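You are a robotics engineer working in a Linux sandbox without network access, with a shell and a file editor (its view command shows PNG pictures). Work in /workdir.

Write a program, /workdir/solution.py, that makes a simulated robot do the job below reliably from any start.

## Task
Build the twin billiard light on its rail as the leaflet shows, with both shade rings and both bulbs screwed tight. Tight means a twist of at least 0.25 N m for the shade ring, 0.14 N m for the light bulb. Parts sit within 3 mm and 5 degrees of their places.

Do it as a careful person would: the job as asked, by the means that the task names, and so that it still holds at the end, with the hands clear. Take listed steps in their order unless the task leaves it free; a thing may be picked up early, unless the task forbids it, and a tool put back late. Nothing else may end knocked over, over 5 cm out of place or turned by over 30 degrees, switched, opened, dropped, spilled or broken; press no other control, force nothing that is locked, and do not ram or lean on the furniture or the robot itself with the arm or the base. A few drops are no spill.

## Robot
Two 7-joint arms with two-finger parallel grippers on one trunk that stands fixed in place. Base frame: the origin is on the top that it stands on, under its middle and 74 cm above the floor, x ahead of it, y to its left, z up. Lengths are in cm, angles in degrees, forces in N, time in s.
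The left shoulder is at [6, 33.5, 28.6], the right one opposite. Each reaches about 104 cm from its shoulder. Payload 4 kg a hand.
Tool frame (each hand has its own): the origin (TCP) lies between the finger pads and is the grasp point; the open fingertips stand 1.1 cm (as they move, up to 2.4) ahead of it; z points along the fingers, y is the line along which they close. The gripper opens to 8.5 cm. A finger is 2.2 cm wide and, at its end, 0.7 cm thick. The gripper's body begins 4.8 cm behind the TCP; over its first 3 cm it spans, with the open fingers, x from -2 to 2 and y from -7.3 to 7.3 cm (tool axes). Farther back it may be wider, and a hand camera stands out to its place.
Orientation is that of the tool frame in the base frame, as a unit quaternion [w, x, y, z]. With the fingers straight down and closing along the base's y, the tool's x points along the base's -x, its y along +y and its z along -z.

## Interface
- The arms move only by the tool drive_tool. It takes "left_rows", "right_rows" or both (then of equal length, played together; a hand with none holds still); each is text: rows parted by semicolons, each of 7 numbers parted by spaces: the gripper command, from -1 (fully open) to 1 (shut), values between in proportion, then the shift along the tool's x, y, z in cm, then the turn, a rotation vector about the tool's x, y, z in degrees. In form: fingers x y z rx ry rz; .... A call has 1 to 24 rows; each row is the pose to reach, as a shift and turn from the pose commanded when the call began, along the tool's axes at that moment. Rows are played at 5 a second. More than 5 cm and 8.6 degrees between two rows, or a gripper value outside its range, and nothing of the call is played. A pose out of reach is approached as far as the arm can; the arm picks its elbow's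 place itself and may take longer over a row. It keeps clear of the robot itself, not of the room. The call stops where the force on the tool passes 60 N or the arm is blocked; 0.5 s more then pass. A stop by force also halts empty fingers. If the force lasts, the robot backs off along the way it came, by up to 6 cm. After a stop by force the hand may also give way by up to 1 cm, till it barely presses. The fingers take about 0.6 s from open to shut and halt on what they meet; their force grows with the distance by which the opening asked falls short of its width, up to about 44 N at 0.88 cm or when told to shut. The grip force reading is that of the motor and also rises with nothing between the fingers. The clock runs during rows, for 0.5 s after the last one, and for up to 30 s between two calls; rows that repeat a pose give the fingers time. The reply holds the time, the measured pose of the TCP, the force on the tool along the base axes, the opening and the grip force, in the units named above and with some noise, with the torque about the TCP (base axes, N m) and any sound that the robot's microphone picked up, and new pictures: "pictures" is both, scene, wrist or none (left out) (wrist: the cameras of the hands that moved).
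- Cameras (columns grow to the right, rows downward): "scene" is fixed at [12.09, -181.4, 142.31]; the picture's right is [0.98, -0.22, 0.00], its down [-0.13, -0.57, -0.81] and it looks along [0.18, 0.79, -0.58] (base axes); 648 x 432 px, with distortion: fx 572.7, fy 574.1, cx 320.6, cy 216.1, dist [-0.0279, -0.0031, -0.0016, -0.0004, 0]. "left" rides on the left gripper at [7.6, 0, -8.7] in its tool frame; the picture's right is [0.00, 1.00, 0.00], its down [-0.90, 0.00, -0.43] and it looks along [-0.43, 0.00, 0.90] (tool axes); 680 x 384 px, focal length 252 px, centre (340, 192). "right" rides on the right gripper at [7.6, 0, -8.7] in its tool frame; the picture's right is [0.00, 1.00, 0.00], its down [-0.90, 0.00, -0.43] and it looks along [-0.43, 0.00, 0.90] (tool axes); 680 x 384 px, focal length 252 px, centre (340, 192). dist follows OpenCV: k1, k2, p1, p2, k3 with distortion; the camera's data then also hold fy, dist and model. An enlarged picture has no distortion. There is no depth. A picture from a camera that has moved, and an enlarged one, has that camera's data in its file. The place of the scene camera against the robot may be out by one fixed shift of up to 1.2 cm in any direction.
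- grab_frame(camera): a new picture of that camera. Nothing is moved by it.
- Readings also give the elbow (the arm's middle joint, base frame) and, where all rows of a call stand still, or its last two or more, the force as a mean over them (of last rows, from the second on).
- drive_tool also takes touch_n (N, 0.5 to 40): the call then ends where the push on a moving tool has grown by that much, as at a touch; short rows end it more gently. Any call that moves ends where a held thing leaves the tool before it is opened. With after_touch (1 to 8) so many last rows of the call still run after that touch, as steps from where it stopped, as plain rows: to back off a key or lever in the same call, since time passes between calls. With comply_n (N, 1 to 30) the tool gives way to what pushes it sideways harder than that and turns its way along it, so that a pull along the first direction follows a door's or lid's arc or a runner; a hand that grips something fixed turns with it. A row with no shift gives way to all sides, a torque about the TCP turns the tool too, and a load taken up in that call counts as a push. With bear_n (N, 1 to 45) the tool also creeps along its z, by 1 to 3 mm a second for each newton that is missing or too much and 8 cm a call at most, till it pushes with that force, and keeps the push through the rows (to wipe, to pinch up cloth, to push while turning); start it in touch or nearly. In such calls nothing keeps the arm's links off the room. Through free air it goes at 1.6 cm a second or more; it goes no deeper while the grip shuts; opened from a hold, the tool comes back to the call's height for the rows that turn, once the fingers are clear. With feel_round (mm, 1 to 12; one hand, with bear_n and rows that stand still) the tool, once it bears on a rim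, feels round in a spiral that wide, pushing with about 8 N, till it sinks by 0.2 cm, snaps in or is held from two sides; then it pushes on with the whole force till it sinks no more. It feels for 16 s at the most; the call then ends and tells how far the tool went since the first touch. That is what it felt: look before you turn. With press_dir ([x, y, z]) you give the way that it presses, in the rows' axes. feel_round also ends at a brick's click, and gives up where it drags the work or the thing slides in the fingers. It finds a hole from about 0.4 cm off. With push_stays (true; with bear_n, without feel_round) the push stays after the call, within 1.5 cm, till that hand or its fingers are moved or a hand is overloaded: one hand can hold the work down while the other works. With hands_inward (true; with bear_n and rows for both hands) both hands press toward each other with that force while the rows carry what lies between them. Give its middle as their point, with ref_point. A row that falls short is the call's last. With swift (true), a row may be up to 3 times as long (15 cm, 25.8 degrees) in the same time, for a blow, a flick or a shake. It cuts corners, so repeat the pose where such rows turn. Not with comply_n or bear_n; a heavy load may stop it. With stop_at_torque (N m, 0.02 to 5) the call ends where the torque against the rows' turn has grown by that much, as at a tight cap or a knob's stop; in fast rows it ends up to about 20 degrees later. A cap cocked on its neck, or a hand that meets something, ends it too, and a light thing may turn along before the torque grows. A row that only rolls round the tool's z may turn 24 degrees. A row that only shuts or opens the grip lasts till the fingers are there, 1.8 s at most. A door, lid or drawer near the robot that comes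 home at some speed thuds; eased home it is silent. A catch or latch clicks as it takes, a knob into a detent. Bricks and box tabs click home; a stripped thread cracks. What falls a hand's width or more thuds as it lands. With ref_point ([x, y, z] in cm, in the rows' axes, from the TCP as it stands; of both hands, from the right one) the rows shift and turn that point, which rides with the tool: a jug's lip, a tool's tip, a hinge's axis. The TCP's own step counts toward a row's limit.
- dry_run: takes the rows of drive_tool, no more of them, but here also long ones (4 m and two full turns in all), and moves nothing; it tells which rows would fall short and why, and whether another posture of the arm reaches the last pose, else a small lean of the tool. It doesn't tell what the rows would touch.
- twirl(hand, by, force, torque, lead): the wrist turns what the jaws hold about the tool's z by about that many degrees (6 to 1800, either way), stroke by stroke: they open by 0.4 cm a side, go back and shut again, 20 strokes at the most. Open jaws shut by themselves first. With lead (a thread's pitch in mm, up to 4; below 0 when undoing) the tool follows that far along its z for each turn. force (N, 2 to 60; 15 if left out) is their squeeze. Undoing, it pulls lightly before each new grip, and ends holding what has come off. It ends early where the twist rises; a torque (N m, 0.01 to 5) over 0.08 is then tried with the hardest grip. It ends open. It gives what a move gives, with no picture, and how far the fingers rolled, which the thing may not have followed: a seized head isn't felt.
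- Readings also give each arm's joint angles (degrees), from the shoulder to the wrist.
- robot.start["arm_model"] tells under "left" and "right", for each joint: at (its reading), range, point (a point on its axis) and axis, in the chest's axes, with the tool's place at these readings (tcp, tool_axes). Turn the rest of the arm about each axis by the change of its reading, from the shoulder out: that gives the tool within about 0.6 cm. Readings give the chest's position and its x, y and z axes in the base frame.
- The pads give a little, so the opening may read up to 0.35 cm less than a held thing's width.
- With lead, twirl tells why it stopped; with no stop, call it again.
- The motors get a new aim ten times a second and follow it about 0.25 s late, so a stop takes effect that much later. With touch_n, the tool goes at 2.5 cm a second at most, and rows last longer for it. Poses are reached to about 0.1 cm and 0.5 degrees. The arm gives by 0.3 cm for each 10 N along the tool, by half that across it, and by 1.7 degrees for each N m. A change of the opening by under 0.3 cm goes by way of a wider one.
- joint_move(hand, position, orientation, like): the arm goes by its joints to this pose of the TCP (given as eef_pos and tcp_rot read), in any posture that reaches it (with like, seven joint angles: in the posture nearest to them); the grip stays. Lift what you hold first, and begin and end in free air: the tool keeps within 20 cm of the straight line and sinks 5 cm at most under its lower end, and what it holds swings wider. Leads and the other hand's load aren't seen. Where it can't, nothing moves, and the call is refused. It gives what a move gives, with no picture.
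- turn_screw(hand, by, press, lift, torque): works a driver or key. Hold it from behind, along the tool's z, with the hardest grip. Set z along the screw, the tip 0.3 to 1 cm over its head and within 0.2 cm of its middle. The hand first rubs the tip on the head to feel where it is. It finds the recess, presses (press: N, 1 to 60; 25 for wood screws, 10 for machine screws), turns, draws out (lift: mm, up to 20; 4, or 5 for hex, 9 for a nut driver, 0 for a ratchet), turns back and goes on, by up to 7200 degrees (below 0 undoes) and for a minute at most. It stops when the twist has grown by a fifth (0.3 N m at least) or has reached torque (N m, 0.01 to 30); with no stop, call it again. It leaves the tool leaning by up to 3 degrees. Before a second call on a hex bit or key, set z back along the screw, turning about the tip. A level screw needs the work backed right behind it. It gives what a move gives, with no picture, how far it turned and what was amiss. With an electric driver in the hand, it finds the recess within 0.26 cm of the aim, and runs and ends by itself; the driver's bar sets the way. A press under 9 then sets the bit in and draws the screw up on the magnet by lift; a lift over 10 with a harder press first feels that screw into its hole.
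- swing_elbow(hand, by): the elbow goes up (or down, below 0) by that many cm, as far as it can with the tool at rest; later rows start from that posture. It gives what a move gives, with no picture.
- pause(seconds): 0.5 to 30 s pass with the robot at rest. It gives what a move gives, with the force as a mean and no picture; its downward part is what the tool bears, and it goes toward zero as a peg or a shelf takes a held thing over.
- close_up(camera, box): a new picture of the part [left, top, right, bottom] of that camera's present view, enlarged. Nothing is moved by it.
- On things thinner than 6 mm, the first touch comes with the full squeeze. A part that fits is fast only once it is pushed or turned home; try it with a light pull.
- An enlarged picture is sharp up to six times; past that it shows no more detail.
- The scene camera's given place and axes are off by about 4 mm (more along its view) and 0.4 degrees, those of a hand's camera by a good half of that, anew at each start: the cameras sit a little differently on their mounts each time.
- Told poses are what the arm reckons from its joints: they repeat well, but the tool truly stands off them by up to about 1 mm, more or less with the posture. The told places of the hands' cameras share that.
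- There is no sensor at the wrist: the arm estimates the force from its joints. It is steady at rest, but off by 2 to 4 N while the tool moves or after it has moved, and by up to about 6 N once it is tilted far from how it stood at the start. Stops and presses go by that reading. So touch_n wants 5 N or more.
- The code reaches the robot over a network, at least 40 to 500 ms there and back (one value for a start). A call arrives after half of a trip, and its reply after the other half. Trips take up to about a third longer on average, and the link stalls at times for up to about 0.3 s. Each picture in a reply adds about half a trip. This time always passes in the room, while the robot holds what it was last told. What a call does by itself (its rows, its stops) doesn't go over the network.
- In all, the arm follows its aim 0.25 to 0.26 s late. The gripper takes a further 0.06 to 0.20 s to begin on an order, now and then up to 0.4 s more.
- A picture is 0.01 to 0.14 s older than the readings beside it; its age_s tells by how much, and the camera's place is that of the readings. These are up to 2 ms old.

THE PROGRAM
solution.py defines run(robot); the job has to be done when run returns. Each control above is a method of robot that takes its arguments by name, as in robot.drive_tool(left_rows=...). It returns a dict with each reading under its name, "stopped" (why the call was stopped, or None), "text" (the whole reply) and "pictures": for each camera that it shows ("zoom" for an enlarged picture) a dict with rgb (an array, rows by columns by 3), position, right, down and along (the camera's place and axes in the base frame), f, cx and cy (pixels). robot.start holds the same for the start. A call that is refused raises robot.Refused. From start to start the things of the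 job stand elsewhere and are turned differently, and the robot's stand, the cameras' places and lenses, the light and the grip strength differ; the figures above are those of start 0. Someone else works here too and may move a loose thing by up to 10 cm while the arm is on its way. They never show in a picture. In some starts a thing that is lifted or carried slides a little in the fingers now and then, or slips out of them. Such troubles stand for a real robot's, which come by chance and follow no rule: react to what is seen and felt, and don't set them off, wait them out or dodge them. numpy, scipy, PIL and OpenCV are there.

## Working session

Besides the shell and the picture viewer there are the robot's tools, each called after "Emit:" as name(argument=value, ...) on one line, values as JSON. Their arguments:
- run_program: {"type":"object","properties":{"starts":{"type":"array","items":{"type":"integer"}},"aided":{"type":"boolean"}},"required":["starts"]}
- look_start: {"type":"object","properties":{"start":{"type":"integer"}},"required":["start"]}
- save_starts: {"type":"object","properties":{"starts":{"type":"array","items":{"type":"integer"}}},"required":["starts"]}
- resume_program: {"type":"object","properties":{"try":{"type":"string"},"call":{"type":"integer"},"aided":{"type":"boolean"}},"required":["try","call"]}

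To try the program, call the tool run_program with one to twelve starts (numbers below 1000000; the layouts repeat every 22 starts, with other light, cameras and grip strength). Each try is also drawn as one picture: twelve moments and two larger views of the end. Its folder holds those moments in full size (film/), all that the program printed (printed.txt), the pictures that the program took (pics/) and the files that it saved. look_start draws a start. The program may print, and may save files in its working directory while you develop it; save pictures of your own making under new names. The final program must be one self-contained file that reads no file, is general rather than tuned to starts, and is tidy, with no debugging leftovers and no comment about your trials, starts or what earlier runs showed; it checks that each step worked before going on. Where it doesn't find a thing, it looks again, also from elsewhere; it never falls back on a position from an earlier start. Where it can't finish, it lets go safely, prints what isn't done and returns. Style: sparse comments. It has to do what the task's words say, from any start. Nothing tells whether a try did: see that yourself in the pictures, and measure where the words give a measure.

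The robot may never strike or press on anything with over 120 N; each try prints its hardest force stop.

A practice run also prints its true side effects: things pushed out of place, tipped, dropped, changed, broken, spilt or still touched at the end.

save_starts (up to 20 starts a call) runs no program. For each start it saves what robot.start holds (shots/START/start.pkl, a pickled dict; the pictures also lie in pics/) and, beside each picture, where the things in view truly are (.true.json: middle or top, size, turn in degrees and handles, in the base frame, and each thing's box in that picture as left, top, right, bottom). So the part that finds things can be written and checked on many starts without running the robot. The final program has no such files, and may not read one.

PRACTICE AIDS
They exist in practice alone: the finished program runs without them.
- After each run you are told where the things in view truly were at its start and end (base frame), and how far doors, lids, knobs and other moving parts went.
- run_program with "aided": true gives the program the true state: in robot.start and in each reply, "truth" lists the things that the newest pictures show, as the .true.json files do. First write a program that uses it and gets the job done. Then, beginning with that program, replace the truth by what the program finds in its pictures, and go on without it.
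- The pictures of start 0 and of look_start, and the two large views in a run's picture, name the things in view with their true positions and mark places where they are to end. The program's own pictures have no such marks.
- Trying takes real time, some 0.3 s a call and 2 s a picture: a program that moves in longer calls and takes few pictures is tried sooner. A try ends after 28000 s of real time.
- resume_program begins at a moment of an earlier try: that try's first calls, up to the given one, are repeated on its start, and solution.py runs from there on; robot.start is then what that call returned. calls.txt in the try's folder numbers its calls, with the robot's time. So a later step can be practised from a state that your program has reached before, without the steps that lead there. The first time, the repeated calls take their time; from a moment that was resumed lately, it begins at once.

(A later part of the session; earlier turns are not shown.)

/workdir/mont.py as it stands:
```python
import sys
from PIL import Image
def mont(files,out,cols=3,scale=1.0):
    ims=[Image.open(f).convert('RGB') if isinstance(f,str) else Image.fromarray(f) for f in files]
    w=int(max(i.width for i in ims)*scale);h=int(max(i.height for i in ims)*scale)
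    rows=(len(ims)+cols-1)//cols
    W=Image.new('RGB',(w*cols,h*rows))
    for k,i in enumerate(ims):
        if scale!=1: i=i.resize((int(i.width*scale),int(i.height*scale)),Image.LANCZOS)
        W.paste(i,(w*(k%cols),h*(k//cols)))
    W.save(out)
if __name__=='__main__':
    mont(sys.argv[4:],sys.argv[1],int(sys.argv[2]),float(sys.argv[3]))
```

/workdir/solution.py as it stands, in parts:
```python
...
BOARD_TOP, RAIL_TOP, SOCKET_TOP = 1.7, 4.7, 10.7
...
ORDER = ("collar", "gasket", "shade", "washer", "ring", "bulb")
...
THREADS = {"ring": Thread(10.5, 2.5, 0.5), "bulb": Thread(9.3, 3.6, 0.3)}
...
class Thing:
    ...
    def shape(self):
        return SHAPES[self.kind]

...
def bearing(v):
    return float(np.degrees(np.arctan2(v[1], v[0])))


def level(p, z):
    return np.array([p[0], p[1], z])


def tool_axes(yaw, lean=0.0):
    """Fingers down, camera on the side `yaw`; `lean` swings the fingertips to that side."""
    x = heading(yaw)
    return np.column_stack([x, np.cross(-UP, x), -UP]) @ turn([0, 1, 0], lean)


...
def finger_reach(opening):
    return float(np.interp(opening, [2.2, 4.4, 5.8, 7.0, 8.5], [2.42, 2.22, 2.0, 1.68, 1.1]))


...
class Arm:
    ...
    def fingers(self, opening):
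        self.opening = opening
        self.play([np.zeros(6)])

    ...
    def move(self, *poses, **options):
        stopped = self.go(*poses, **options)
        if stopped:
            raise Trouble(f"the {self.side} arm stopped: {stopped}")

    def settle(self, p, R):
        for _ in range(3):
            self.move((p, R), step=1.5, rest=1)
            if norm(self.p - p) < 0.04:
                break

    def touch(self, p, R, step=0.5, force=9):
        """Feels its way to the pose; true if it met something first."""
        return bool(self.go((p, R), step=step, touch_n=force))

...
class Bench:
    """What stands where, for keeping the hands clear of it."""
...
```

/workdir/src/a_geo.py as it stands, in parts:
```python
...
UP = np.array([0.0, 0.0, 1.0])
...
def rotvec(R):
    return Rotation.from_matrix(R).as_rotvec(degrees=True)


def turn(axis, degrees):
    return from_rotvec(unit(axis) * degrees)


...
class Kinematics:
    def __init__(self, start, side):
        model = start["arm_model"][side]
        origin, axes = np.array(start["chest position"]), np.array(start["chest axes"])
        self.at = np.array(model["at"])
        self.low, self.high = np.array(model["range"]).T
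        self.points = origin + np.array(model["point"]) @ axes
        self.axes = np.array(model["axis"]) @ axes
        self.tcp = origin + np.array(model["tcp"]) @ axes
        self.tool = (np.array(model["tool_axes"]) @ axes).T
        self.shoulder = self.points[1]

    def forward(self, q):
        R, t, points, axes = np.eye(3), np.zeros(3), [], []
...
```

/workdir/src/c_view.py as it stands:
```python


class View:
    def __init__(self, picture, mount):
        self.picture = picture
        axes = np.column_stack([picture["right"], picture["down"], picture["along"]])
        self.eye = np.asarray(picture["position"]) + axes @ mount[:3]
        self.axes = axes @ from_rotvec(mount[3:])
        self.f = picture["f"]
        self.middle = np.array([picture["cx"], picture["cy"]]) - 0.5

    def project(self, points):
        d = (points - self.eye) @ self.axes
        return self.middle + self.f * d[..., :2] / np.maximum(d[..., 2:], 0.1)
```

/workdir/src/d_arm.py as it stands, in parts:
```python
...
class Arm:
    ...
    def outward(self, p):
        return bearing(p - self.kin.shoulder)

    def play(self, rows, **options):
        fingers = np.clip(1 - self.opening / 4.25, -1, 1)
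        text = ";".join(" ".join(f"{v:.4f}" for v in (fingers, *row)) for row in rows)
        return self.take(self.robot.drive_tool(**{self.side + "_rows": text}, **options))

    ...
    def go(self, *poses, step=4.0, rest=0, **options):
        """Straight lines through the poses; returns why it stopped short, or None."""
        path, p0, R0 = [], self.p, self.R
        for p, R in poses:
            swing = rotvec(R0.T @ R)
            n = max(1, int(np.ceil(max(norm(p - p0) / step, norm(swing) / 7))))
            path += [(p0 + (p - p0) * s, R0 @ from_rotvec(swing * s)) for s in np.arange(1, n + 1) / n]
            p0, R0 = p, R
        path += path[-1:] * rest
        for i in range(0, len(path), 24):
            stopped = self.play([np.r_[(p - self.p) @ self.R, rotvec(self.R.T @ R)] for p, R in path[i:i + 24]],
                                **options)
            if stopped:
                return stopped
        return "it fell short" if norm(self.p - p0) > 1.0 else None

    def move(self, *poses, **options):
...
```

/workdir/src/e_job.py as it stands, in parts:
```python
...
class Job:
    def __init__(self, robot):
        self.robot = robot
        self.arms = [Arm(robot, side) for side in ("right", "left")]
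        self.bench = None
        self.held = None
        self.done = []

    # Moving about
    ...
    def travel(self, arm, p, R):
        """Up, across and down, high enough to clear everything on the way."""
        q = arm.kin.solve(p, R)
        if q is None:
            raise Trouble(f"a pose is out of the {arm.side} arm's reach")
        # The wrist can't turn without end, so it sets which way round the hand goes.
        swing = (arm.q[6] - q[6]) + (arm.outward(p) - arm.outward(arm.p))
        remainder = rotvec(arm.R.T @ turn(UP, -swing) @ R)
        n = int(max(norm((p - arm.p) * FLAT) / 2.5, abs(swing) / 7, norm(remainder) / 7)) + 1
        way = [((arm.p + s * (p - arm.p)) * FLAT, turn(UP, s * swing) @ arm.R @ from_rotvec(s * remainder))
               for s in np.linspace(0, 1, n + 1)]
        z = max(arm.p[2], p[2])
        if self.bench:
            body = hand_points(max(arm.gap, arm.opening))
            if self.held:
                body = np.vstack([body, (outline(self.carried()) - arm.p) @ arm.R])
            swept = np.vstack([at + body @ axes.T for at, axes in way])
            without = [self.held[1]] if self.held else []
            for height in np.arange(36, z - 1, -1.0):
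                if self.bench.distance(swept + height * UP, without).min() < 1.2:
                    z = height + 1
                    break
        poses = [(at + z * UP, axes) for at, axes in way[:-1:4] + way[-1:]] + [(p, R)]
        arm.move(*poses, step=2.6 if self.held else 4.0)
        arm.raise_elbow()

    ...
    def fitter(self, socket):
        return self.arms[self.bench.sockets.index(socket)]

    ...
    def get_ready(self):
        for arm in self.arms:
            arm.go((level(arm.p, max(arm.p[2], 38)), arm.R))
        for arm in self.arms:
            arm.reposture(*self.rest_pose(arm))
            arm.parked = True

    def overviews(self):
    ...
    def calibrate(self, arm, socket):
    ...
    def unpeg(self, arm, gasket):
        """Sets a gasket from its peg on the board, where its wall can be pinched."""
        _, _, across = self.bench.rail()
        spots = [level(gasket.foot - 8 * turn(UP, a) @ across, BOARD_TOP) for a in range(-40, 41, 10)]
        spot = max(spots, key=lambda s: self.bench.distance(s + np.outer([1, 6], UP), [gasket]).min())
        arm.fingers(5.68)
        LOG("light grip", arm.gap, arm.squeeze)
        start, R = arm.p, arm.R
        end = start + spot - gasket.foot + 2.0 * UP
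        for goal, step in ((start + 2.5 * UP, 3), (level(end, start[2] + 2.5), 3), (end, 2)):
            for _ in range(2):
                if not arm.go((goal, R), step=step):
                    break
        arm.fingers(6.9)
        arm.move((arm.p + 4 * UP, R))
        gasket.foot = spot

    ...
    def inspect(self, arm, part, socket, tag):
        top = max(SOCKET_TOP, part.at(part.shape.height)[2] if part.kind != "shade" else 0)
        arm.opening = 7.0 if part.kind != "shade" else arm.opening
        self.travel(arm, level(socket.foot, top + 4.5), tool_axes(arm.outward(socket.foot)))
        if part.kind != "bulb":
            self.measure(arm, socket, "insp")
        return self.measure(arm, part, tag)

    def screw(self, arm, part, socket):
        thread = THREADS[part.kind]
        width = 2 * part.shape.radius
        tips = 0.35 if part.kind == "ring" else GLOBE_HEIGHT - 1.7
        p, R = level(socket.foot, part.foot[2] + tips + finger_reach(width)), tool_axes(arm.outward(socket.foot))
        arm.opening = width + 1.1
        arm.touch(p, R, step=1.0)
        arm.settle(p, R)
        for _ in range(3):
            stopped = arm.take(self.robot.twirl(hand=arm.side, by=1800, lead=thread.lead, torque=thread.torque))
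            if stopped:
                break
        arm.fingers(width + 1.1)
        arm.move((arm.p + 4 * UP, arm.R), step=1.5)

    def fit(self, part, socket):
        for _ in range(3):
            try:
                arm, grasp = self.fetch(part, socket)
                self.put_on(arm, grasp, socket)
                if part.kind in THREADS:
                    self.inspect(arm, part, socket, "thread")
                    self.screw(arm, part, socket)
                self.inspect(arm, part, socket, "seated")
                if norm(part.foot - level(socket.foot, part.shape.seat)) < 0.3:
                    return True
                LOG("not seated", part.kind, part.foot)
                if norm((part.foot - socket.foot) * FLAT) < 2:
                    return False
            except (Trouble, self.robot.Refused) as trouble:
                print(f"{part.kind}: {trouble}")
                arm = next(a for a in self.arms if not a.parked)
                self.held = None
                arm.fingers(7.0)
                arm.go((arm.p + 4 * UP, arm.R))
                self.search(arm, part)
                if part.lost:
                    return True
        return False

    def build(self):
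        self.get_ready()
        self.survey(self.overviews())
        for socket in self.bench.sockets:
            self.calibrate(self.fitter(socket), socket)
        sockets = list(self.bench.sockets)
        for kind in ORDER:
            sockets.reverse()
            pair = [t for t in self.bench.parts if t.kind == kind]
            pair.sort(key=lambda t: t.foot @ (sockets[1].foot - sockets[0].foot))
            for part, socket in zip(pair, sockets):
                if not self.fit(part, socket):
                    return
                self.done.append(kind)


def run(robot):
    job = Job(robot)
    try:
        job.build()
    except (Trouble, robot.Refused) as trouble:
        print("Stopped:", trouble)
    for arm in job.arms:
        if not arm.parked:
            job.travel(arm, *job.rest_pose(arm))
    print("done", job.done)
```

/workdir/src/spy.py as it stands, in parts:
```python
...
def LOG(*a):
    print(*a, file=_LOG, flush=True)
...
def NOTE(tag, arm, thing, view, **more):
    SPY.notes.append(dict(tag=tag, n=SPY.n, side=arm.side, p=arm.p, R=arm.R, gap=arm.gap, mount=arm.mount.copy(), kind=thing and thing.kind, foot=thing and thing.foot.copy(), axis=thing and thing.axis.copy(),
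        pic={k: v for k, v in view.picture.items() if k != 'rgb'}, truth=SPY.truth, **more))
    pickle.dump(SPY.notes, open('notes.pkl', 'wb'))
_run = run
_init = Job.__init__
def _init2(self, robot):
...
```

```bash
cd /workdir && python - <<'E'
import re
def sub(f,a,b):
    s=open(f).read(); assert s.count(a)==1,(f,a,s.count(a)); open(f,'w').write(s.replace(a,b))
sub('src/a_geo.py',"        self.shoulder = self.points[1]\n","        self.shoulder = self.points[1]\n        self.roll_sense = np.sign(self.axes[6] @ self.tool[:, 2])\n")
sub('src/e_job.py',"swing = (arm.q[6] - q[6]) + (arm.outward(p) - arm.outward(arm.p))","swing = arm.kin.roll_sense * (arm.q[6] - q[6]) + arm.outward(p) - arm.outward(arm.p)\n        swing += rotvec(turn(UP, -swing) @ R @ arm.R.T)[2]")
sub('src/d_arm.py',"""            stopped = self.play([np.r_[(p - self.p) @ self.R, rotvec(self.R.T @ R)] for p, R in path[i:i + 24]],
                                **options)
            if stopped:
                return stopped
        return "it fell short" if norm(self.p - p0) > 1.0 else None
""","""            leg = path[i:i + 24]
            stopped = self.play([np.r_[(p - self.p) @ self.R, rotvec(self.R.T @ R)] for p, R in leg], **options)
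            if stopped or norm(self.p - leg[-1][0]) > 0.9 or norm(rotvec(self.R.T @ leg[-1][1])) > 1.5:
                return stopped or "it fell short"
        return None
""")
E
cat > sub.py <<'E'
def sub(f,a,b):
    f='/workdir/src/'+f
    s=open(f).read(); assert s.count(a)==1,(f,a,s.count(a)); open(f,'w').write(s.replace(a,b))
E
cat src/a_geo.py src/c_view.py src/d_arm.py src/e_job.py src/spy.py src/cheat.py > solution.py
```

```text
(no output)
```

Emit:
run_program(starts=[0], aided=true)

```text
start 0: the program ran to its end; ended at 242 s after 135 calls; force stops 0; side effects: none; picture: runs/016_start0/film.png
truly, at the start (base frame, cm): ribbed lamp collar middle [49.1, -17.3, 3.6], turned 135.0 degrees; shade gasket middle [42.8, -23.7, 4.4], turned 135.0 degrees; lamp shade middle [21.6, -20.2, 4.7], turned 135.0 degrees; brass washer middle [36.4, -30.1, 4.3], turned 135.0 degrees; ribbed lamp collar middle [68.2, 1.8, 3.6], turned 135.0 degrees; shade gasket middle [74.6, 8.1, 4.4], turned 135.0 degrees; lamp shade middle [71.1, 29.3, 4.7], turned 135.0 degrees; brass washer middle [81.0, 14.5, 4.3], turned 135.0 degrees; shade ring middle [30.1, -36.4, 2.4], turned 135.0 degrees; light bulb middle [55.9, -10.6, 6.0], turned 135.0 degrees; shade ring middle [87.3, 20.9, 2.4], turned 135.0 degrees; light bulb middle [61.5, -4.9, 6.0], turned 135.0 degrees; light rail middle [46.7, 4.2, 6.2], turned 45.0 degrees; billiard light leaflet middle [27.5, 29.6, 13.3], turned 44.0 degrees; lamp work board middle [50.6, 0.4, 2.3], turned 45.0 degrees
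truly, at the end (base frame, cm): ribbed lamp collar middle [37.9, -4.6, 6.6], turned 150.0 degrees; shade gasket middle [37.8, -4.6, 10.1], turned 123.0 degrees; lamp shade middle [21.6, -20.2, 4.7], turned 135.0 degrees; brass washer middle [36.4, -30.1, 4.3], turned 135.0 degrees; ribbed lamp collar middle [55.4, 13.1, 6.6], turned 150.0 degrees; shade gasket middle [74.6, 8.1, 4.4], turned 135.0 degrees; lamp shade middle [71.1, 29.3, 4.7], turned 135.0 degrees; brass washer middle [81.0, 14.5, 4.3], turned 135.0 degrees; shade ring middle [30.1, -36.4, 2.4], turned 135.0 degrees; light bulb middle [55.9, -10.6, 6.0], turned 135.0 degrees; shade ring middle [87.3, 20.9, 2.4], turned 135.0 degrees; light bulb middle [61.5, -4.9, 6.0], turned 135.0 degrees; billiard light leaflet middle [27.5, 29.6, 13.3], turned 44.0 degrees; teal t-shirt middle [43.8, 67.7, 3.5], its own corners (two of the hem, then the upper outer ends) [[46.4, 73.7, 0.1], [46.1, 66.8, 0.1], [35.6, 61.0, 0.1], [39.4, 68.8, 0.1]], the middle of its top edge [41.2, 68.1, 7.7], 17% lying open
done ['collar', 'collar']
```

```bash
cd /workdir; grep -v "calib\|close" runs/016_start0/log.txt | sed -n '14,200p' | cut -c1-160 | sed 's/drive //; s/  */ /g'; ls runs/016_start0/pics | grep png | tail -12 | tr '\n' ' '; python mont.py pics/m.png 4 0.55 $(ls runs/016_start0/pics/*.png | tail -8)
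```

```text
 21 t49 r [37.87 -4.69 15.63] q [ 32 27 -13 103 8 51 -96] F [ 0 -1 -1] g 8.5 0.0 
 23 t54 r [36.29 -6.05 15.36] q [ 19 16 -27 132 41 12 -40] F [ 0 -2 -1] g 8.5 0.0 
 25 t58 r [33.67 -9.41 15.6 ] q [ -1 32 -59 113 34 54 12] F [0 0 0] g 8.5 0.1 
 26 t60 swing r [33.66 -9.42 15.61] q [ 20 22 -27 114 14 47 33] F [1 0 0] g 8.5 0.0 
 28 t63 r [37.83 -4.65 15.71] q [ 16 31 -37 103 23 54 70] F [ 0 0 -1] g 8.5 0.1 
 29 t64 swing r [37.82 -4.66 15.73] q [ 27 27 -20 103 12 52 80] F [ 0 -2 0] g 8.5 0.1 
 31 t67 r [37.8 -4.64 24.73] q [ 25 21 -22 94 8 67 83] F [ 0 1 -1] g 8.5 0.0 
 33 t73 r [ 46.94 -40.41 37.99] q [-3 14 10 77 -2 90 7] F [-1 1 0] g 8.5 0.0 
 34 t74 r [ 47.39 -42.13 38.05] q [-4 15 12 76 -3 90 4] F [-1 1 -1] g 8.5 0.1 
 35 t77 l [51.79 21.07 23.26] q [ 6 14 -8 108 -2 37 11] F [1 0 1] g 8.5 0.1 
 37 t81 l [48.85 13.52 24.64] q [ 13 26 -17 86 7 70 37] F [0 1 0] g 8.5 0.1 
 39 t84 l [55.49 13.08 15.77] q [ 8 40 -24 80 18 63 77] F [1 0 1] g 8.5 0.0 
 41 t89 l [53.58 13.88 15.17] q [ 22 24 1 114 -4 16 4] F [0 0 0] g 8.5 0.0 
 43 t93 l [49.45 14.84 15.74] q [ 35 31 19 95 -11 55 -35] F [-1 0 0] g 8.5 0.2 
 45 t96 l [55.53 12.95 15.64] q [ 39 40 29 82 -20 64 -74] F [-1 1 0] g 8.5 0.0 
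 47 t98 l [55.58 13.12 24.7 ] q [ 38 35 31 72 -18 77 -76] F [-1 1 -1] g 8.5 0.0 
choose collar left 1.85 [68.09 1.91 5.56] yaw -45 lean 10 [25. 59. 0. 57. -4. 54. 22.]
 49 t105 l [68.01 1.92 12.95] q [26 55 4 53 -7 63 23] F [0 0 0] g 6.9 0.1 
measure hover collar [0. 0. 0.] 0
 51 t110 l [68.09 1.87 5.62] q [26 59 3 57 -7 54 24] F [0 1 1] g 6.9 0.0 
measure around collar [0. 0. 0.] 0
 53 t112 l [68.11 1.86 5.68] q [26 59 3 57 -7 54 24] F [-1 1 3] g 5.81 44.3 ('collar', (68.3, 1.8, 3.6), 0)
 54 t114 l [68.07 1.9 8.54] q [26 57 3 56 -7 58 23] F [-2 0 -1] g 5.81 44.0 ('collar', (68.2, 1.8, 6.5), 0) IN [-0.2 -0.02 2.04]
measure lifted collar [ 0.04 -0.04 0.04] 0
 56 t118 l [51.56 15.29 17.24] q [ 25 26 8 101 -8 44 16] F [ 0 1 -2] g 5.81 43.6 ('collar', (51.7, 15.2, 15.2), 0) IN [-0.19 0.01 2.04]
measure aside socket [0. 0. 0.] 0
measure held collar [ 0.14 -0.05 -0.06] 0
 59 t120 l [55.32 13.19 17.25] q [26 30 7 93 -8 47 15] F [ 0 3 -2] g 5.81 43.6 ('collar', (55.5, 13.1, 15.2), 1) IN [-0.17 -0.02 2.05]
 60 t122 l [55.33 13.15 15.15] q [26 32 7 94 -8 44 15] F [ 0 1 -1] g 5.81 43.7 ('collar', (55.5, 13.1, 13.1), 0) IN [-0.19 -0.03 2.05]
measure over collar [-0.08 0.03 -0.01] 0
 62 t127 l [55.3 13.14 8.71] q [24 38 6 98 -9 35 16] F [0 1 1] g 5.81 43.9 ('collar', (55.4, 13.1, 6.6), 0) IN [-0.25 -0.02 2.1 ]
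put collar False [55.51 13.05 4.67]
 63 t128 l [55.28 13.13 8.57] q [24 38 6 98 -9 35 17] F [-1 1 0] g 6.86 0.0 
 64 t130 l [55.27 13.15 11.65] q [24 35 6 96 -8 39 16] F [0 2 0] g 6.86 0.1 
 65 t132 l [55.49 12.99 15.18] q [28 38 10 82 -7 60 6] F [-1 2 1] g 6.98 0.1 
measure insp socket [0. 0. 0.] 0
measure seated collar [-0.14 0.06 0. ] 0
choose collar right 0.14 [ 49.1 -17.3 5.4] yaw 30 lean 0 [ 20. 39. 0. 103. 0. 38. 10.]
 68 t138 l [47.13 42.26 38.06] q [ 4 15 23 76 -6 90 7] F [-2 2 0] g 6.98 0.1 
 69 t142 r [ 49.22 -17.17 13.11] q [19 32 -2 99 1 50 9] F [0 0 1] g 6.9 0.2 
measure hover collar [0. 0. 0.] 0
 71 t146 r [ 49.05 -17.3 5.3 ] q [ 19 39 -2 103 2 38 9] F [-1 -1 0] g 6.9 0.0 
measure around collar [0. 0. 0.] 0
 73 t149 r [ 49.08 -17.28 5.35] q [ 19 39 -2 103 2 38 9] F [-2 0 -1] g 5.73 43.8 
 74 t150 r [ 49.05 -17.32 8.35] q [ 19 36 -2 102 2 42 9] F [ 2 -1 -1] g 5.73 44.0 ('collar', (49.1, -17.3, 6.6), 0) IN [0.05 0. 1.75]
measure lifted collar [0.03 0.04 0. ] 0
 76 t154 r [34.7 -7.91 16.92] q [ 34 20 -10 110 4 50 0] F [0 0 0] g 5.73 44.1 ('collar', (34.7, -7.9, 15.2), 0) IN [0.01 0. 1.72]
measure aside socket [0. 0. 0.] 0
measure held collar [-0.01 0.02 0.03] 0
 79 t156 r [37.82 -4.63 16.8 ] q [ 36 25 -7 103 4 52 0] F [0 0 0] g 5.73 43.9 ('collar', (37.9, -4.6, 15.0), 0) IN [0.07 0.03 1.8 ]
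 80 t158 r [37.87 -4.66 14.76] q [ 36 27 -7 104 4 49 0] F [-1 0 -2] g 5.73 43.6 ('collar', (37.9, -4.6, 13.0), 0) IN [ 0.06 -0.02 1.76]
 81 t159 r [37.84 -4.61 14.79] q [ 37 27 -7 104 4 50 0] F [ 0 -2 -2] g 5.73 43.7 ('collar', (37.8, -4.6, 13.0), 1) IN [-0.01 -0.03 1.79]
 82 t160 r [37.8 -4.63 14.75] q [ 37 27 -7 104 4 49 -1] F [ 2 0 -2] g 5.73 43.7 ('collar', (37.8, -4.6, 13.0), 0) IN [ 0.01 -0.02 1.75]
measure over collar [-0.03 0.04 0. ] 0
 84 t166 r [37.87 -4.58 8.37] q [ 37 33 -6 108 5 39 -2] F [0 0 1] g 5.73 43.8 ('collar', (37.9, -4.6, 6.6), 0) IN [0. 0.03 1.77]
put collar False [37.89 -4.59 4.72]
 85 t167 r [37.85 -4.57 8.26] q [ 37 34 -6 108 5 39 -2] F [-1 -1 -1] g 6.94 0.0 
 86 t168 r [37.82 -4.57 11.24] q [ 37 30 -7 106 5 43 -1] F [-1 0 -2] g 6.94 0.1 
 87 t170 r [37.98 -4.66 15.19] q [ 37 27 -7 103 4 51 -2] F [ 0 0 -2] g 6.94 0.0 
measure insp socket [0. 0. 0.] 0
measure seated collar [0.04 0.04 0. ] 0
choose gasket right 0.13 [ 42.8 -23.7 4.45] yaw 15 lean 0 [ 14. 34. 0. 119. 0. 27. 1.]
 90 t174 r [ 42.64 -23.72 12.96] q [ 16 23 2 115 -1 42 2] F [ 0 -1 1] g 6.94 0.1 
measure hover gasket [0. 0. 0.05] 0
 92 t179 r [ 42.87 -23.68 4.52] q [ 15 34 2 119 -2 27 3] F [ 0 -1 -2] g 6.94 0.1 
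measure around gasket [0. 0. 0.] 0
 94 t180 r [ 42.86 -23.7 4.56] q [ 15 34 2 118 -2 28 3] F [ 0 -1 -1] g 5.77 0.1 
light grip 5.77 0.1
 95 t181 r [ 42.87 -23.7 7.09] q [ 15 31 2 118 -2 32 3] F [-1 0 -2] g 5.77 0.2 ('gasket', (42.9, -23.7, 4.4), 0)
 96 t183 r [ 42.21 -15.72 7.06] q [ 27 32 3 114 -2 34 -8] F [0 1 1] g 5.77 0.0 
 97 t184 r [ 42.07 -15.77 4.01] q [ 27 36 2 115 -2 29 -8] F [ 0 -1 -1] g 5.77 0.1 
 98 t185 r [ 42.09 -15.75 4.02] q [ 27 36 2 115 -2 29 -8] F [-1 -2 -1] g 6.94 0.1 
 99 t186 r [ 42.07 -15.73 8.08] q [ 27 31 2 114 -2 35 -8] F [-2 0 -1] g 6.9 0.0 
choose gasket right 0.36 [ 44.18 -16.93 4.27] yaw 60 lean 0 [ 23. 37. 0. 112. 0. 31. 37.]
 100 t190 r [ 44.16 -16.97 13.01] q [ 17 28 -8 107 5 46 32] F [-1 0 -1] g 2.18 0.0 
measure hover gasket MISSING [(array([ 42.9, -23.7, 4.4]), 0)]
SEARCH gasket [ 42.1 -15.73 1.7 ] [(array([ 42.9, -23.7, 4.4]), 0)]
choose gasket right 0.13 [ 42.9 -23.7 4.5] yaw 15 lean 0 [ 14. 34. 0. 119. 0. 27. 1.]
 104 t195 r [ 42.93 -23.68 12.95] q [ 17 24 4 114 -3 42 4] F [ 1 1 -1] g 6.94 0.1 
measure hover gasket [0. 0. 0.] 0
 106 t200 r [ 42.86 -23.73 4.47] q [ 16 34 3 118 -3 28 4] F [ 1 -1 0] g 6.94 0.1 
measure around gasket [0. 0. 0.] 0
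 108 t202 r [ 42.89 -23.72 4.51] q [ 16 34 3 118 -3 28 4] F [ 0 -1 0] g 5.69 1.0 ('gasket', (42.9, -23.8, 4.4), 2)
light grip 5.69 1.0
 109 t203 r [ 42.92 -23.74 7.05] q [ 16 31 3 118 -3 32 4] F [0 0 0] g 5.69 0.8 ('gasket', (42.9, -23.8, 6.8), 2)
 110 t204 r [ 42.17 -15.7 6.97] q [ 28 33 4 113 -4 34 -7] F [ 0 -1 -1] g 5.69 0.8 ('gasket', (42.1, -15.7, 6.2), 1)
 111 t206 r [ 42.22 -15.79 3.99] q [ 28 36 3 114 -4 30 -7] F [ 1 0 -2] g 5.69 0.7 ('gasket', (42.2, -15.8, 3.1), 1)
 112 t207 r [ 42.22 -15.79 4.01] q [ 28 36 3 114 -4 30 -7] F [ 1 0 -3] g 6.94 0.1 ('gasket', (42.2, -15.8, 2.0), 0)
 113 t208 r [ 42.25 -15.77 8.15] q [ 28 31 4 113 -3 36 -8] F [ 0 -1 -2] g 6.94 0.1 
choose gasket right 0.36 [ 44.28 -16.93 4.27] yaw 60 lean 0 [ 23. 37. 0. 112. 0. 31. 37.]
 114 t212 r [ 44.23 -16.93 12.91] q [ 17 28 -8 107 5 46 32] F [-1 -1 -2] g 2.22 0.1 
measure hover gasket [-0. -0.07 0.05] 0
 116 t217 r [ 44.28 -16.97 4.29] q [ 19 37 -5 112 6 31 32] F [ 0 -1 0] g 2.22 0.0 
measure around gasket [0. 0. 0.] 0
 118 t219 r [ 44.29 -16.94 4.31] q [ 19 37 -5 112 6 31 32] F [ 0 -2 -1] g 1.05 44.3 
 119 t220 r [ 44.32 -16.96 7.29] q [ 18 34 -6 111 5 36 33] F [-1 -1 -1] g 1.05 43.9 ('gasket', (42.3, -15.8, 5.0), 1) IN [-0. -2.32 2.3 ]
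measure lifted gasket [0.08 0.01 0. ] 0
 121 t224 r [36.36 -9.5 15.74] q [ 33 21 -6 111 3 48 4] F [ 2 0 -2] g 1.05 43.9 ('gasket', (34.7, -7.9, 13.4), 0) IN [-0.05 -2.31 2.33]
measure aside socket [0. 0. 0.] 0
measure held gasket [ 0.06 -0.05 -0.03] 0
 124 t226 r [39.6 -6.22 15.75] q [ 35 26 -6 103 3 51 3] F [-1 -2 -2] g 1.05 43.9 ('gasket', (37.9, -4.6, 13.4), 0) IN [-0.06 -2.35 2.34]
 125 t227 r [39.61 -6.33 13.63] q [ 34 28 -6 104 3 48 4] F [ 1 2 -2] g 1.05 43.8 ('gasket', (37.9, -4.7, 11.3), 1) IN [-0.05 -2.35 2.34]
 126 t228 r [39.61 -6.33 13.65] q [ 34 28 -6 104 3 48 4] F [ 1 2 -2] g 1.05 43.8 ('gasket', (37.9, -4.7, 11.4), 1) IN [-0.05 -2.35 2.26]
 127 t230 r [39.62 -6.23 13.66] q [ 35 28 -5 104 4 48 4] F [0 0 0] g 1.05 44.1 ('gasket', (37.9, -4.6, 11.3), 0) IN [-0.05 -2.38 2.35]
measure over gasket [ 0.01 -0.01 -0.05] 0
 129 t232 r [39.6 -6.27 13.14] q [ 35 28 -5 105 4 47 3] F [ 0 -1 0] g 1.05 43.9 ('gasket', (37.9, -4.7, 10.8), 0) IN [-0.1 -2.32 2.33]
put gasket False [37.88 -4.62 10.58]
 130 t234 r [39.59 -6.27 13.16] q [ 35 28 -5 105 4 47 3] F [ 1 0 -2] g 1.83 0.0 ('gasket', (37.8, -4.6, 10.1), 14) IN [-0.1 -2.46 3.05]
 131 t235 r [39.57 -6.29 15.19] q [ 34 27 -6 103 3 50 4] F [ 1 0 -1] g 1.83 0.1 
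 132 t236 r [37.86 -4.66 15.2 ] q [ 38 26 -5 104 3 50 -2] F [0 1 0] g 6.98 0.1 
measure insp socket [0. 0. 0.] 0
measure seated gasket [-0.06 0.04 1.35] 14
not seated gasket [37.8 -4.6 9.85]
 135 t242 r [ 47.4 -42.24 37.86] q [ 2 16 21 76 -6 90 6] F [-1 -1 -1] g 6.98 0.1 
124_right.png 125_scene.png 127_zoom.png 129_zoom.png 138_zoom.png 141_zoom.png 144_zoom.png 146_zoom.png 147_zoom.png 153_zoom.png 158_zoom.png 159_zoom.png 
```

View /workdir/pics/m.png

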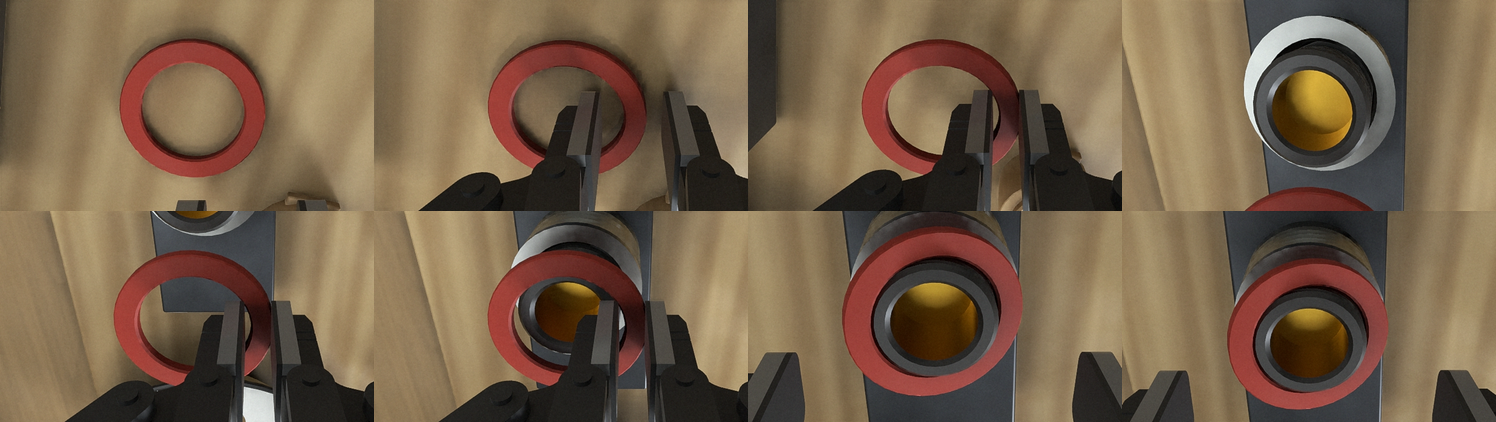

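```bash
cd /workdir && python - <<'E'
from sub import sub
sub('e_job.py',"""        arm.fingers(5.68)
        LOG("light grip", arm.gap, arm.squeeze)
""","""        opening = 5.66
        for _ in range(6):
            arm.fingers(opening)
            if 0.8 <= arm.squeeze <= 2.5:
                break
            opening += 0.03 if arm.squeeze > 2.5 else -0.03
""")
sub('e_job.py',"""    def screw(self""","""    def press_home(self, arm, part, socket, yaw):
        \"\"\"Pushes a part down the socket with a fingertip on either side.\"\"\"
        arm.opening = 4.4
        R, reach = tool_axes(yaw), finger_reach(arm.opening)
        thickness = 0.2 if part.kind == "shade" else part.shape.height
        above = level(socket.foot, max(SOCKET_TOP, part.foot[2] + thickness + 1) + reach + 0.3)
        self.travel(arm, above + UP, R)
        arm.settle(above, R)
        arm.touch(level(socket.foot, part.shape.seat + thickness + reach - 0.1), R, step=0.2)
        arm.move((above, R), step=1.5)
        part.foot, part.axis = level(socket.foot, part.shape.seat), UP.copy()

    def screw(self""")
sub('e_job.py',"""                self.inspect(arm, part, socket, "seated")
                if norm(part.foot - level(socket.foot, part.shape.seat)) < 0.3:
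                    return True
""","""                yaw = bearing(arm.R[:, 0])
                for k in range(3):
                    self.inspect(arm, part, socket, "seated")
                    if norm(part.foot - level(socket.foot, part.shape.seat)) < 0.3:
                        return True
                    if part.kind in THREADS or k == 2: break
                    self.press_home(arm, part, socket, yaw + 80 * k)
""")
s=open('src/e_job.py').read()
i=s.index("    def build(self)"); j=s.index("def run(robot)")
s=s[:i]+'''    def prepare(self):
        self.get_ready()
        self.survey(self.overviews())
        for socket in self.bench.sockets:
            self.calibrate(self.fitter(socket), socket)
        sockets = list(self.bench.sockets)
        for kind in ORDER:
            sockets.reverse()
            pair = [t for t in self.bench.parts if t.kind == kind]
            pair.sort(key=lambda t: t.foot @ (sockets[1].foot - sockets[0].foot))
            self.todo += zip(pair, sockets)

    def build(self):
        self.prepare()
        while self.todo and self.fit(*self.todo[0]):
            self.done.append(self.todo.pop(0)[0].kind)


'''+s[j:]
s=s.replace("        self.done = []\n","        self.todo, self.done = [], []\n")
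open('src/e_job.py','w').write(s)
sub('spy.py',"_run = run\n","""_fit = Job.fit
_states = {}
def _fit2(self, part, socket):
    b = self.bench; T = b.sockets + b.parts + b.holders
    _states[SPY.n] = dict(things=[(t.kind, t.foot.tolist(), t.axis.tolist()) for t in T], front=b.front.tolist(), todo=[(T.index(p), T.index(s)) for p, s in self.todo], done=list(self.done),
        arms=[{k: (v.tolist() if isinstance(v, np.ndarray) else v) for k, v in vars(a).items() if k in ('mount', 'parked', 'opening', 'cast')} for a in self.arms])
    pickle.dump(_states, open('states.pkl', 'wb'))
    LOG('FIT', SPY.n, part.kind, b.sockets.index(socket))
    return _fit(self, part, socket)
Job.fit = _fit2
def _resume(self):
    T = [Thing(k, np.array(f), np.array(a)) for k, f, a in STATE['things']]
    self.bench = b = Bench(T[:2], T[2:14]); b.holders = T[14:]; b.front = np.array(STATE['front'])
    self.todo = [(T[i], T[j]) for i, j in STATE['todo']][:STATE['count']]; self.done = STATE['done']
    for a, d in zip(self.arms, STATE['arms']):
        for k, v in d.items(): setattr(a, k, np.array(v) if isinstance(v, list) else v)
    SPY.n += STATE['n']
_run = run
""")
E
cat > build.py <<'E'
import sys,pickle,glob
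# build.py [cheat] [final] [run:n[:count]] [extra.py]
a=sys.argv[1:]
files=['a_geo','c_view','d_arm','e_job']+([] if 'final' in a else ['spy'])+(['cheat'] if 'cheat' in a else [])
s=''.join(open(f'/workdir/src/{f}.py').read() for f in files)
for x in a:
    if ':' in x:
        r,n,*c=x.split(':'); st=pickle.load(open(glob.glob(f'/workdir/runs/{r}*/states.pkl')[0],'rb'))[int(n)]
        st['n']=int(n); st['count']=int(c[0]) if c else 99
        s+=f"\nSTATE={st!r}\nJob.prepare=_resume\n".replace('np.float64','float')
    if x.endswith('.py'): s+='\n'+open(x).read()
if 'final' in a:
    s=''.join(l for l in s.splitlines(True) if not l.strip().startswith(('LOG(','NOTE(')))
open('/workdir/solution.py','w').write(s); compile(s,'solution.py','exec')
E
python build.py cheat
```

```text
(no output)
```

Emit:
run_program(starts=[0,1,2,4], aided=true)

```text
start 0: the program ran to its end; ended at 250 s after 140 calls; force stops 0; side effects: none; picture: runs/017_start0/film.png
truly, at the start (base frame, cm): ribbed lamp collar middle [49.1, -17.3, 3.6], turned 135.0 degrees; shade gasket middle [42.8, -23.7, 4.4], turned 135.0 degrees; lamp shade middle [21.6, -20.2, 4.7], turned 135.0 degrees; brass washer middle [36.4, -30.1, 4.3], turned 135.0 degrees; ribbed lamp collar middle [68.2, 1.8, 3.6], turned 135.0 degrees; shade gasket middle [74.6, 8.1, 4.4], turned 135.0 degrees; lamp shade middle [71.1, 29.3, 4.7], turned 135.0 degrees; brass washer middle [81.0, 14.5, 4.3], turned 135.0 degrees; shade ring middle [30.1, -36.4, 2.4], turned 135.0 degrees; light bulb middle [55.9, -10.6, 6.0], turned 135.0 degrees; shade ring middle [87.3, 20.9, 2.4], turned 135.0 degrees; light bulb middle [61.5, -4.9, 6.0], turned 135.0 degrees; light rail middle [46.7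, 4.2, 6.2], turned 45.0 degrees; billiard light leaflet middle [27.5, 29.6, 13.3], turned 44.0 degrees; lamp work board middle [50.6, 0.4, 2.3], turned 45.0 degrees
truly, at the end (base frame, cm): ribbed lamp collar middle [37.8, -4.5, 6.6], turned 149.0 degrees; shade gasket middle [37.9, -4.6, 8.8], turned 129.0 degrees; lamp shade middle [21.6, -20.2, 4.7], turned 135.0 degrees; brass washer middle [36.4, -30.1, 4.3], turned 135.0 degrees; ribbed lamp collar middle [55.5, 13.1, 6.6], turned 151.0 degrees; shade gasket middle [74.6, 8.1, 4.4], turned 135.0 degrees; lamp shade middle [71.1, 29.3, 4.7], turned 135.0 degrees; brass washer middle [81.0, 14.5, 4.3], turned 135.0 degrees; shade ring middle [30.1, -36.4, 2.4], turned 135.0 degrees; light bulb middle [55.9, -10.6, 6.0], turned 135.0 degrees; shade ring middle [87.3, 20.9, 2.4], turned 135.0 degrees; light bulb middle [61.5, -4.9, 6.0], turned 135.0 degrees; billiard light leaflet middle [27.5, 29.6, 13.3], turned 44.0 degrees; teal t-shirt middle [43.8, 67.7, 3.5], its own corners (two of the hem, then the upper outer ends) [[46.4, 73.7, 0.1], [46.1, 66.8, 0.1], [35.6, 61.0, 0.1], [39.4, 68.8, 0.1]], the middle of its top edge [41.2, 68.1, 7.7], 17% lying open
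gasket: the left arm stopped: it fell short
gasket: the left arm stopped: it fell short
gasket: the left arm stopped: it fell short
done ['collar', 'collar', 'gasket']

start 1: the program ran to its end; ended at 268 s after 151 calls; force stops 0; side effects: none; picture: runs/017_start1/film.png
truly, at the start (base frame, cm): ribbed lamp collar middle [49.1, -17.3, 3.6], turned 135.0 degrees; shade gasket middle [42.8, -23.7, 4.4], turned 135.0 degrees; lamp shade middle [21.6, -20.2, 4.7], turned 135.0 degrees; brass washer middle [36.4, -30.1, 4.3], turned 135.0 degrees; ribbed lamp collar middle [68.2, 1.8, 3.6], turned 135.0 degrees; shade gasket middle [74.6, 8.1, 4.4], turned 135.0 degrees; lamp shade middle [71.1, 29.3, 4.7], turned 135.0 degrees; brass washer middle [81.0, 14.5, 4.3], turned 135.0 degrees; shade ring middle [30.1, -36.4, 2.4], turned 135.0 degrees; light bulb middle [55.9, -10.6, 6.0], turned 135.0 degrees; shade ring middle [87.3, 20.9, 2.4], turned 135.0 degrees; light bulb middle [61.5, -5.0, 6.0], turned 135.0 degrees; light rail middle [46.7, 4.2, 6.2], turned 45.0 degrees; billiard light leaflet middle [36.9, 33.2, 13.3], turned 41.0 degrees; lamp work board middle [50.6, 0.4, 2.3], turned 45.0 degrees
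truly, at the end (base frame, cm): ribbed lamp collar middle [37.9, -4.6, 6.6], turned 150.0 degrees; shade gasket middle [37.9, -4.7, 8.8], turned 122.0 degrees; lamp shade middle [21.6, -20.2, 4.7], turned 135.0 degrees; brass washer middle [36.4, -30.1, 4.3], turned 135.0 degrees; ribbed lamp collar middle [55.5, 13.1, 6.6], turned 154.0 degrees; shade gasket middle [74.6, 8.1, 4.4], turned 135.0 degrees; lamp shade middle [71.1, 29.3, 4.7], turned 135.0 degrees; brass washer middle [81.0, 14.5, 4.3], turned 135.0 degrees; shade ring middle [30.1, -36.4, 2.4], turned 135.0 degrees; light bulb middle [55.9, -10.6, 6.0], turned 135.0 degrees; shade ring middle [87.3, 20.9, 2.4], turned 135.0 degrees; light bulb middle [61.5, -5.0, 6.0], turned 135.0 degrees; billiard light leaflet middle [36.9, 33.2, 13.3], turned 41.0 degrees; teal t-shirt middle [43.8, 67.7, 3.5], its own corners (two of the hem, then the upper outer ends) [[46.4, 73.7, 0.1], [46.1, 66.8, 0.1], [35.6, 61.0, 0.1], [39.4, 68.8, 0.1]], the middle of its top edge [41.2, 68.1, 7.7], 17% lying open
collar: the left arm stopped: stopped in row 7 (left hand): the held thing left the tool; the commanded pose is now the measured one
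gasket: the left arm stopped: it fell short
gasket: the left arm stopped: it fell short
gasket: the left arm stopped: it fell short
done ['collar', 'collar', 'gasket']

start 2: the program ran to its end; ended at 205 s after 137 calls; force stops 0; side effects: none; picture: runs/017_start2/film.png
truly, at the start (base frame, cm): ribbed lamp collar middle [49.1, -17.3, 3.6], turned 135.0 degrees; shade gasket middle [42.8, -23.7, 4.4], turned 135.0 degrees; lamp shade middle [21.6, -20.2, 4.7], turned 135.0 degrees; brass washer middle [36.4, -30.1, 4.3], turned 135.0 degrees; ribbed lamp collar middle [68.2, 1.8, 3.6], turned 135.0 degrees; shade gasket middle [74.6, 8.1, 4.4], turned 135.0 degrees; lamp shade middle [71.1, 29.3, 4.7], turned 135.0 degrees; brass washer middle [81.0, 14.5, 4.3], turned 135.0 degrees; shade ring middle [30.1, -36.4, 2.4], turned 135.0 degrees; light bulb middle [55.9, -10.6, 6.0], turned 135.0 degrees; shade ring middle [87.3, 20.9, 2.4], turned 135.0 degrees; light bulb middle [61.5, -5.0, 6.0], turned 135.0 degrees; teal t-shirt middle [43.8, 67.7, 3.5], its own corners (two of the hem, then the upper outer ends) [[46.4, 73.7, 0.1], [46.1, 66.8, 0.1], [35.6, 61.0, 0.1], [39.4, 68.8, 0.1]], the middle of its top edge [41.2, 68.1, 7.7], 17% lying open; polisher lid middle [2.9, 83.5, 33.1], turned to -0.0 degrees (shut 0.0, open 102.0); polishing pad middle [2.8, 83.4, 25.6], turned to -0.0 degrees (shut 0.0, open 360.0); ball polisher middle [2.5, 83.1, 25.4], turned 135.0 degrees
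truly, at the end (base frame, cm): ribbed lamp collar middle [37.9, -4.6, 6.6], turned 149.0 degrees; shade gasket middle [37.9, -4.6, 8.8], turned 126.0 degrees; lamp shade middle [21.6, -20.2, 4.7], turned 135.0 degrees; brass washer middle [36.4, -30.1, 4.3], turned 135.0 degrees; ribbed lamp collar middle [55.6, 13.1, 6.6], turned 151.0 degrees; shade gasket middle [74.6, 8.1, 4.4], turned 135.0 degrees; lamp shade middle [71.1, 29.3, 4.7], turned 135.0 degrees; brass washer middle [81.0, 14.5, 4.3], turned 135.0 degrees; shade ring middle [30.1, -36.4, 2.4], turned 135.0 degrees; light bulb middle [55.9, -10.6, 6.0], turned 135.0 degrees; shade ring middle [87.3, 20.9, 2.4], turned 135.0 degrees; light bulb middle [61.5, -5.0, 6.0], turned 135.0 degrees; teal t-shirt middle [43.8, 67.7, 3.5], its own corners (two of the hem, then the upper outer ends) [[46.4, 73.7, 0.1], [46.1, 66.8, 0.1], [35.6, 61.0, 0.1], [39.4, 68.8, 0.1]], the middle of its top edge [41.2, 68.1, 7.7], 17% lying open; billiard light leaflet middle [24.3, 17.2, 13.3], turned 49.0 degrees
truly, parts that move: polisher lid turns from 0 (shut) to 102 (open) degrees: -0 at the start, -0 to -0 on the way, -0 at the end; polishing pad turns from 0 (shut) to 360 (open) degrees: -0 at the start, -0 to -0 on the way, -0 at the end
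gasket: the left arm stopped: it fell short
gasket: the left arm stopped: it fell short
gasket: the left arm stopped: it fell short
done ['collar', 'collar', 'gasket']

start 4: the program ran to its end; ended at 231 s after 128 calls; force stops 0; side effects: none; picture: runs/017_start4/film.png
truly, at the start (base frame, cm): ribbed lamp collar middle [49.1, -17.3, 3.6], turned 135.0 degrees; shade gasket middle [42.8, -23.7, 4.4], turned 135.0 degrees; lamp shade middle [21.6, -20.2, 4.7], turned 135.0 degrees; brass washer middle [36.4, -30.1, 4.3], turned 135.0 degrees; ribbed lamp collar middle [68.2, 1.8, 3.6], turned 135.0 degrees; shade gasket middle [74.6, 8.1, 4.4], turned 135.0 degrees; lamp shade middle [71.1, 29.3, 4.7], turned 135.0 degrees; brass washer middle [81.0, 14.5, 4.3], turned 135.0 degrees; shade ring middle [30.1, -36.4, 2.4], turned 135.0 degrees; light bulb middle [55.9, -10.6, 6.0], turned 135.0 degrees; shade ring middle [87.3, 20.9, 2.4], turned 135.0 degrees; light bulb middle [61.5, -4.9, 6.0], turned 135.0 degrees; billiard light leaflet middle [29.0, 28.3, 13.3], turned 41.0 degrees; light rail middle [46.7, 4.2, 6.2], turned 45.0 degrees; lamp work board middle [50.6, 0.4, 2.3], turned 45.0 degrees
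truly, at the end (base frame, cm): ribbed lamp collar middle [37.9, -4.6, 6.6], turned 150.0 degrees; shade gasket middle [34.4, -31.6, 4.1], turned -51.0 degrees; lamp shade middle [21.6, -20.2, 4.7], turned 135.0 degrees; brass washer middle [36.4, -30.1, 4.3], turned 135.0 degrees; ribbed lamp collar middle [55.5, 13.1, 6.6], turned 150.0 degrees; shade gasket middle [74.6, 8.1, 4.4], turned 135.0 degrees; lamp shade middle [71.1, 29.3, 4.7], turned 135.0 degrees; brass washer middle [81.0, 14.5, 4.3], turned 135.0 degrees; shade ring middle [30.1, -36.4, 2.4], turned 135.0 degrees; light bulb middle [55.9, -10.6, 6.0], turned 135.0 degrees; shade ring middle [87.3, 20.9, 2.4], turned 135.0 degrees; light bulb middle [61.5, -4.9, 6.0], turned 135.0 degrees; billiard light leaflet middle [29.0, 28.3, 13.3], turned 41.0 degrees; teal t-shirt middle [43.8, 67.7, 3.5], its own corners (two of the hem, then the upper outer ends) [[46.4, 73.7, 0.1], [46.1, 66.8, 0.1], [35.6, 61.0, 0.1], [39.4, 68.8, 0.1]], the middle of its top edge [41.2, 68.1, 7.7], 17% lying open
gasket: the right arm stopped: stopped in row 7 (right hand): the held thing left the tool; the commanded pose is now the measured one
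gasket: the left arm stopped: it fell short
gasket: the left arm stopped: it fell short
gasket: the left arm stopped: it fell short
done ['collar', 'collar', 'gasket']
```

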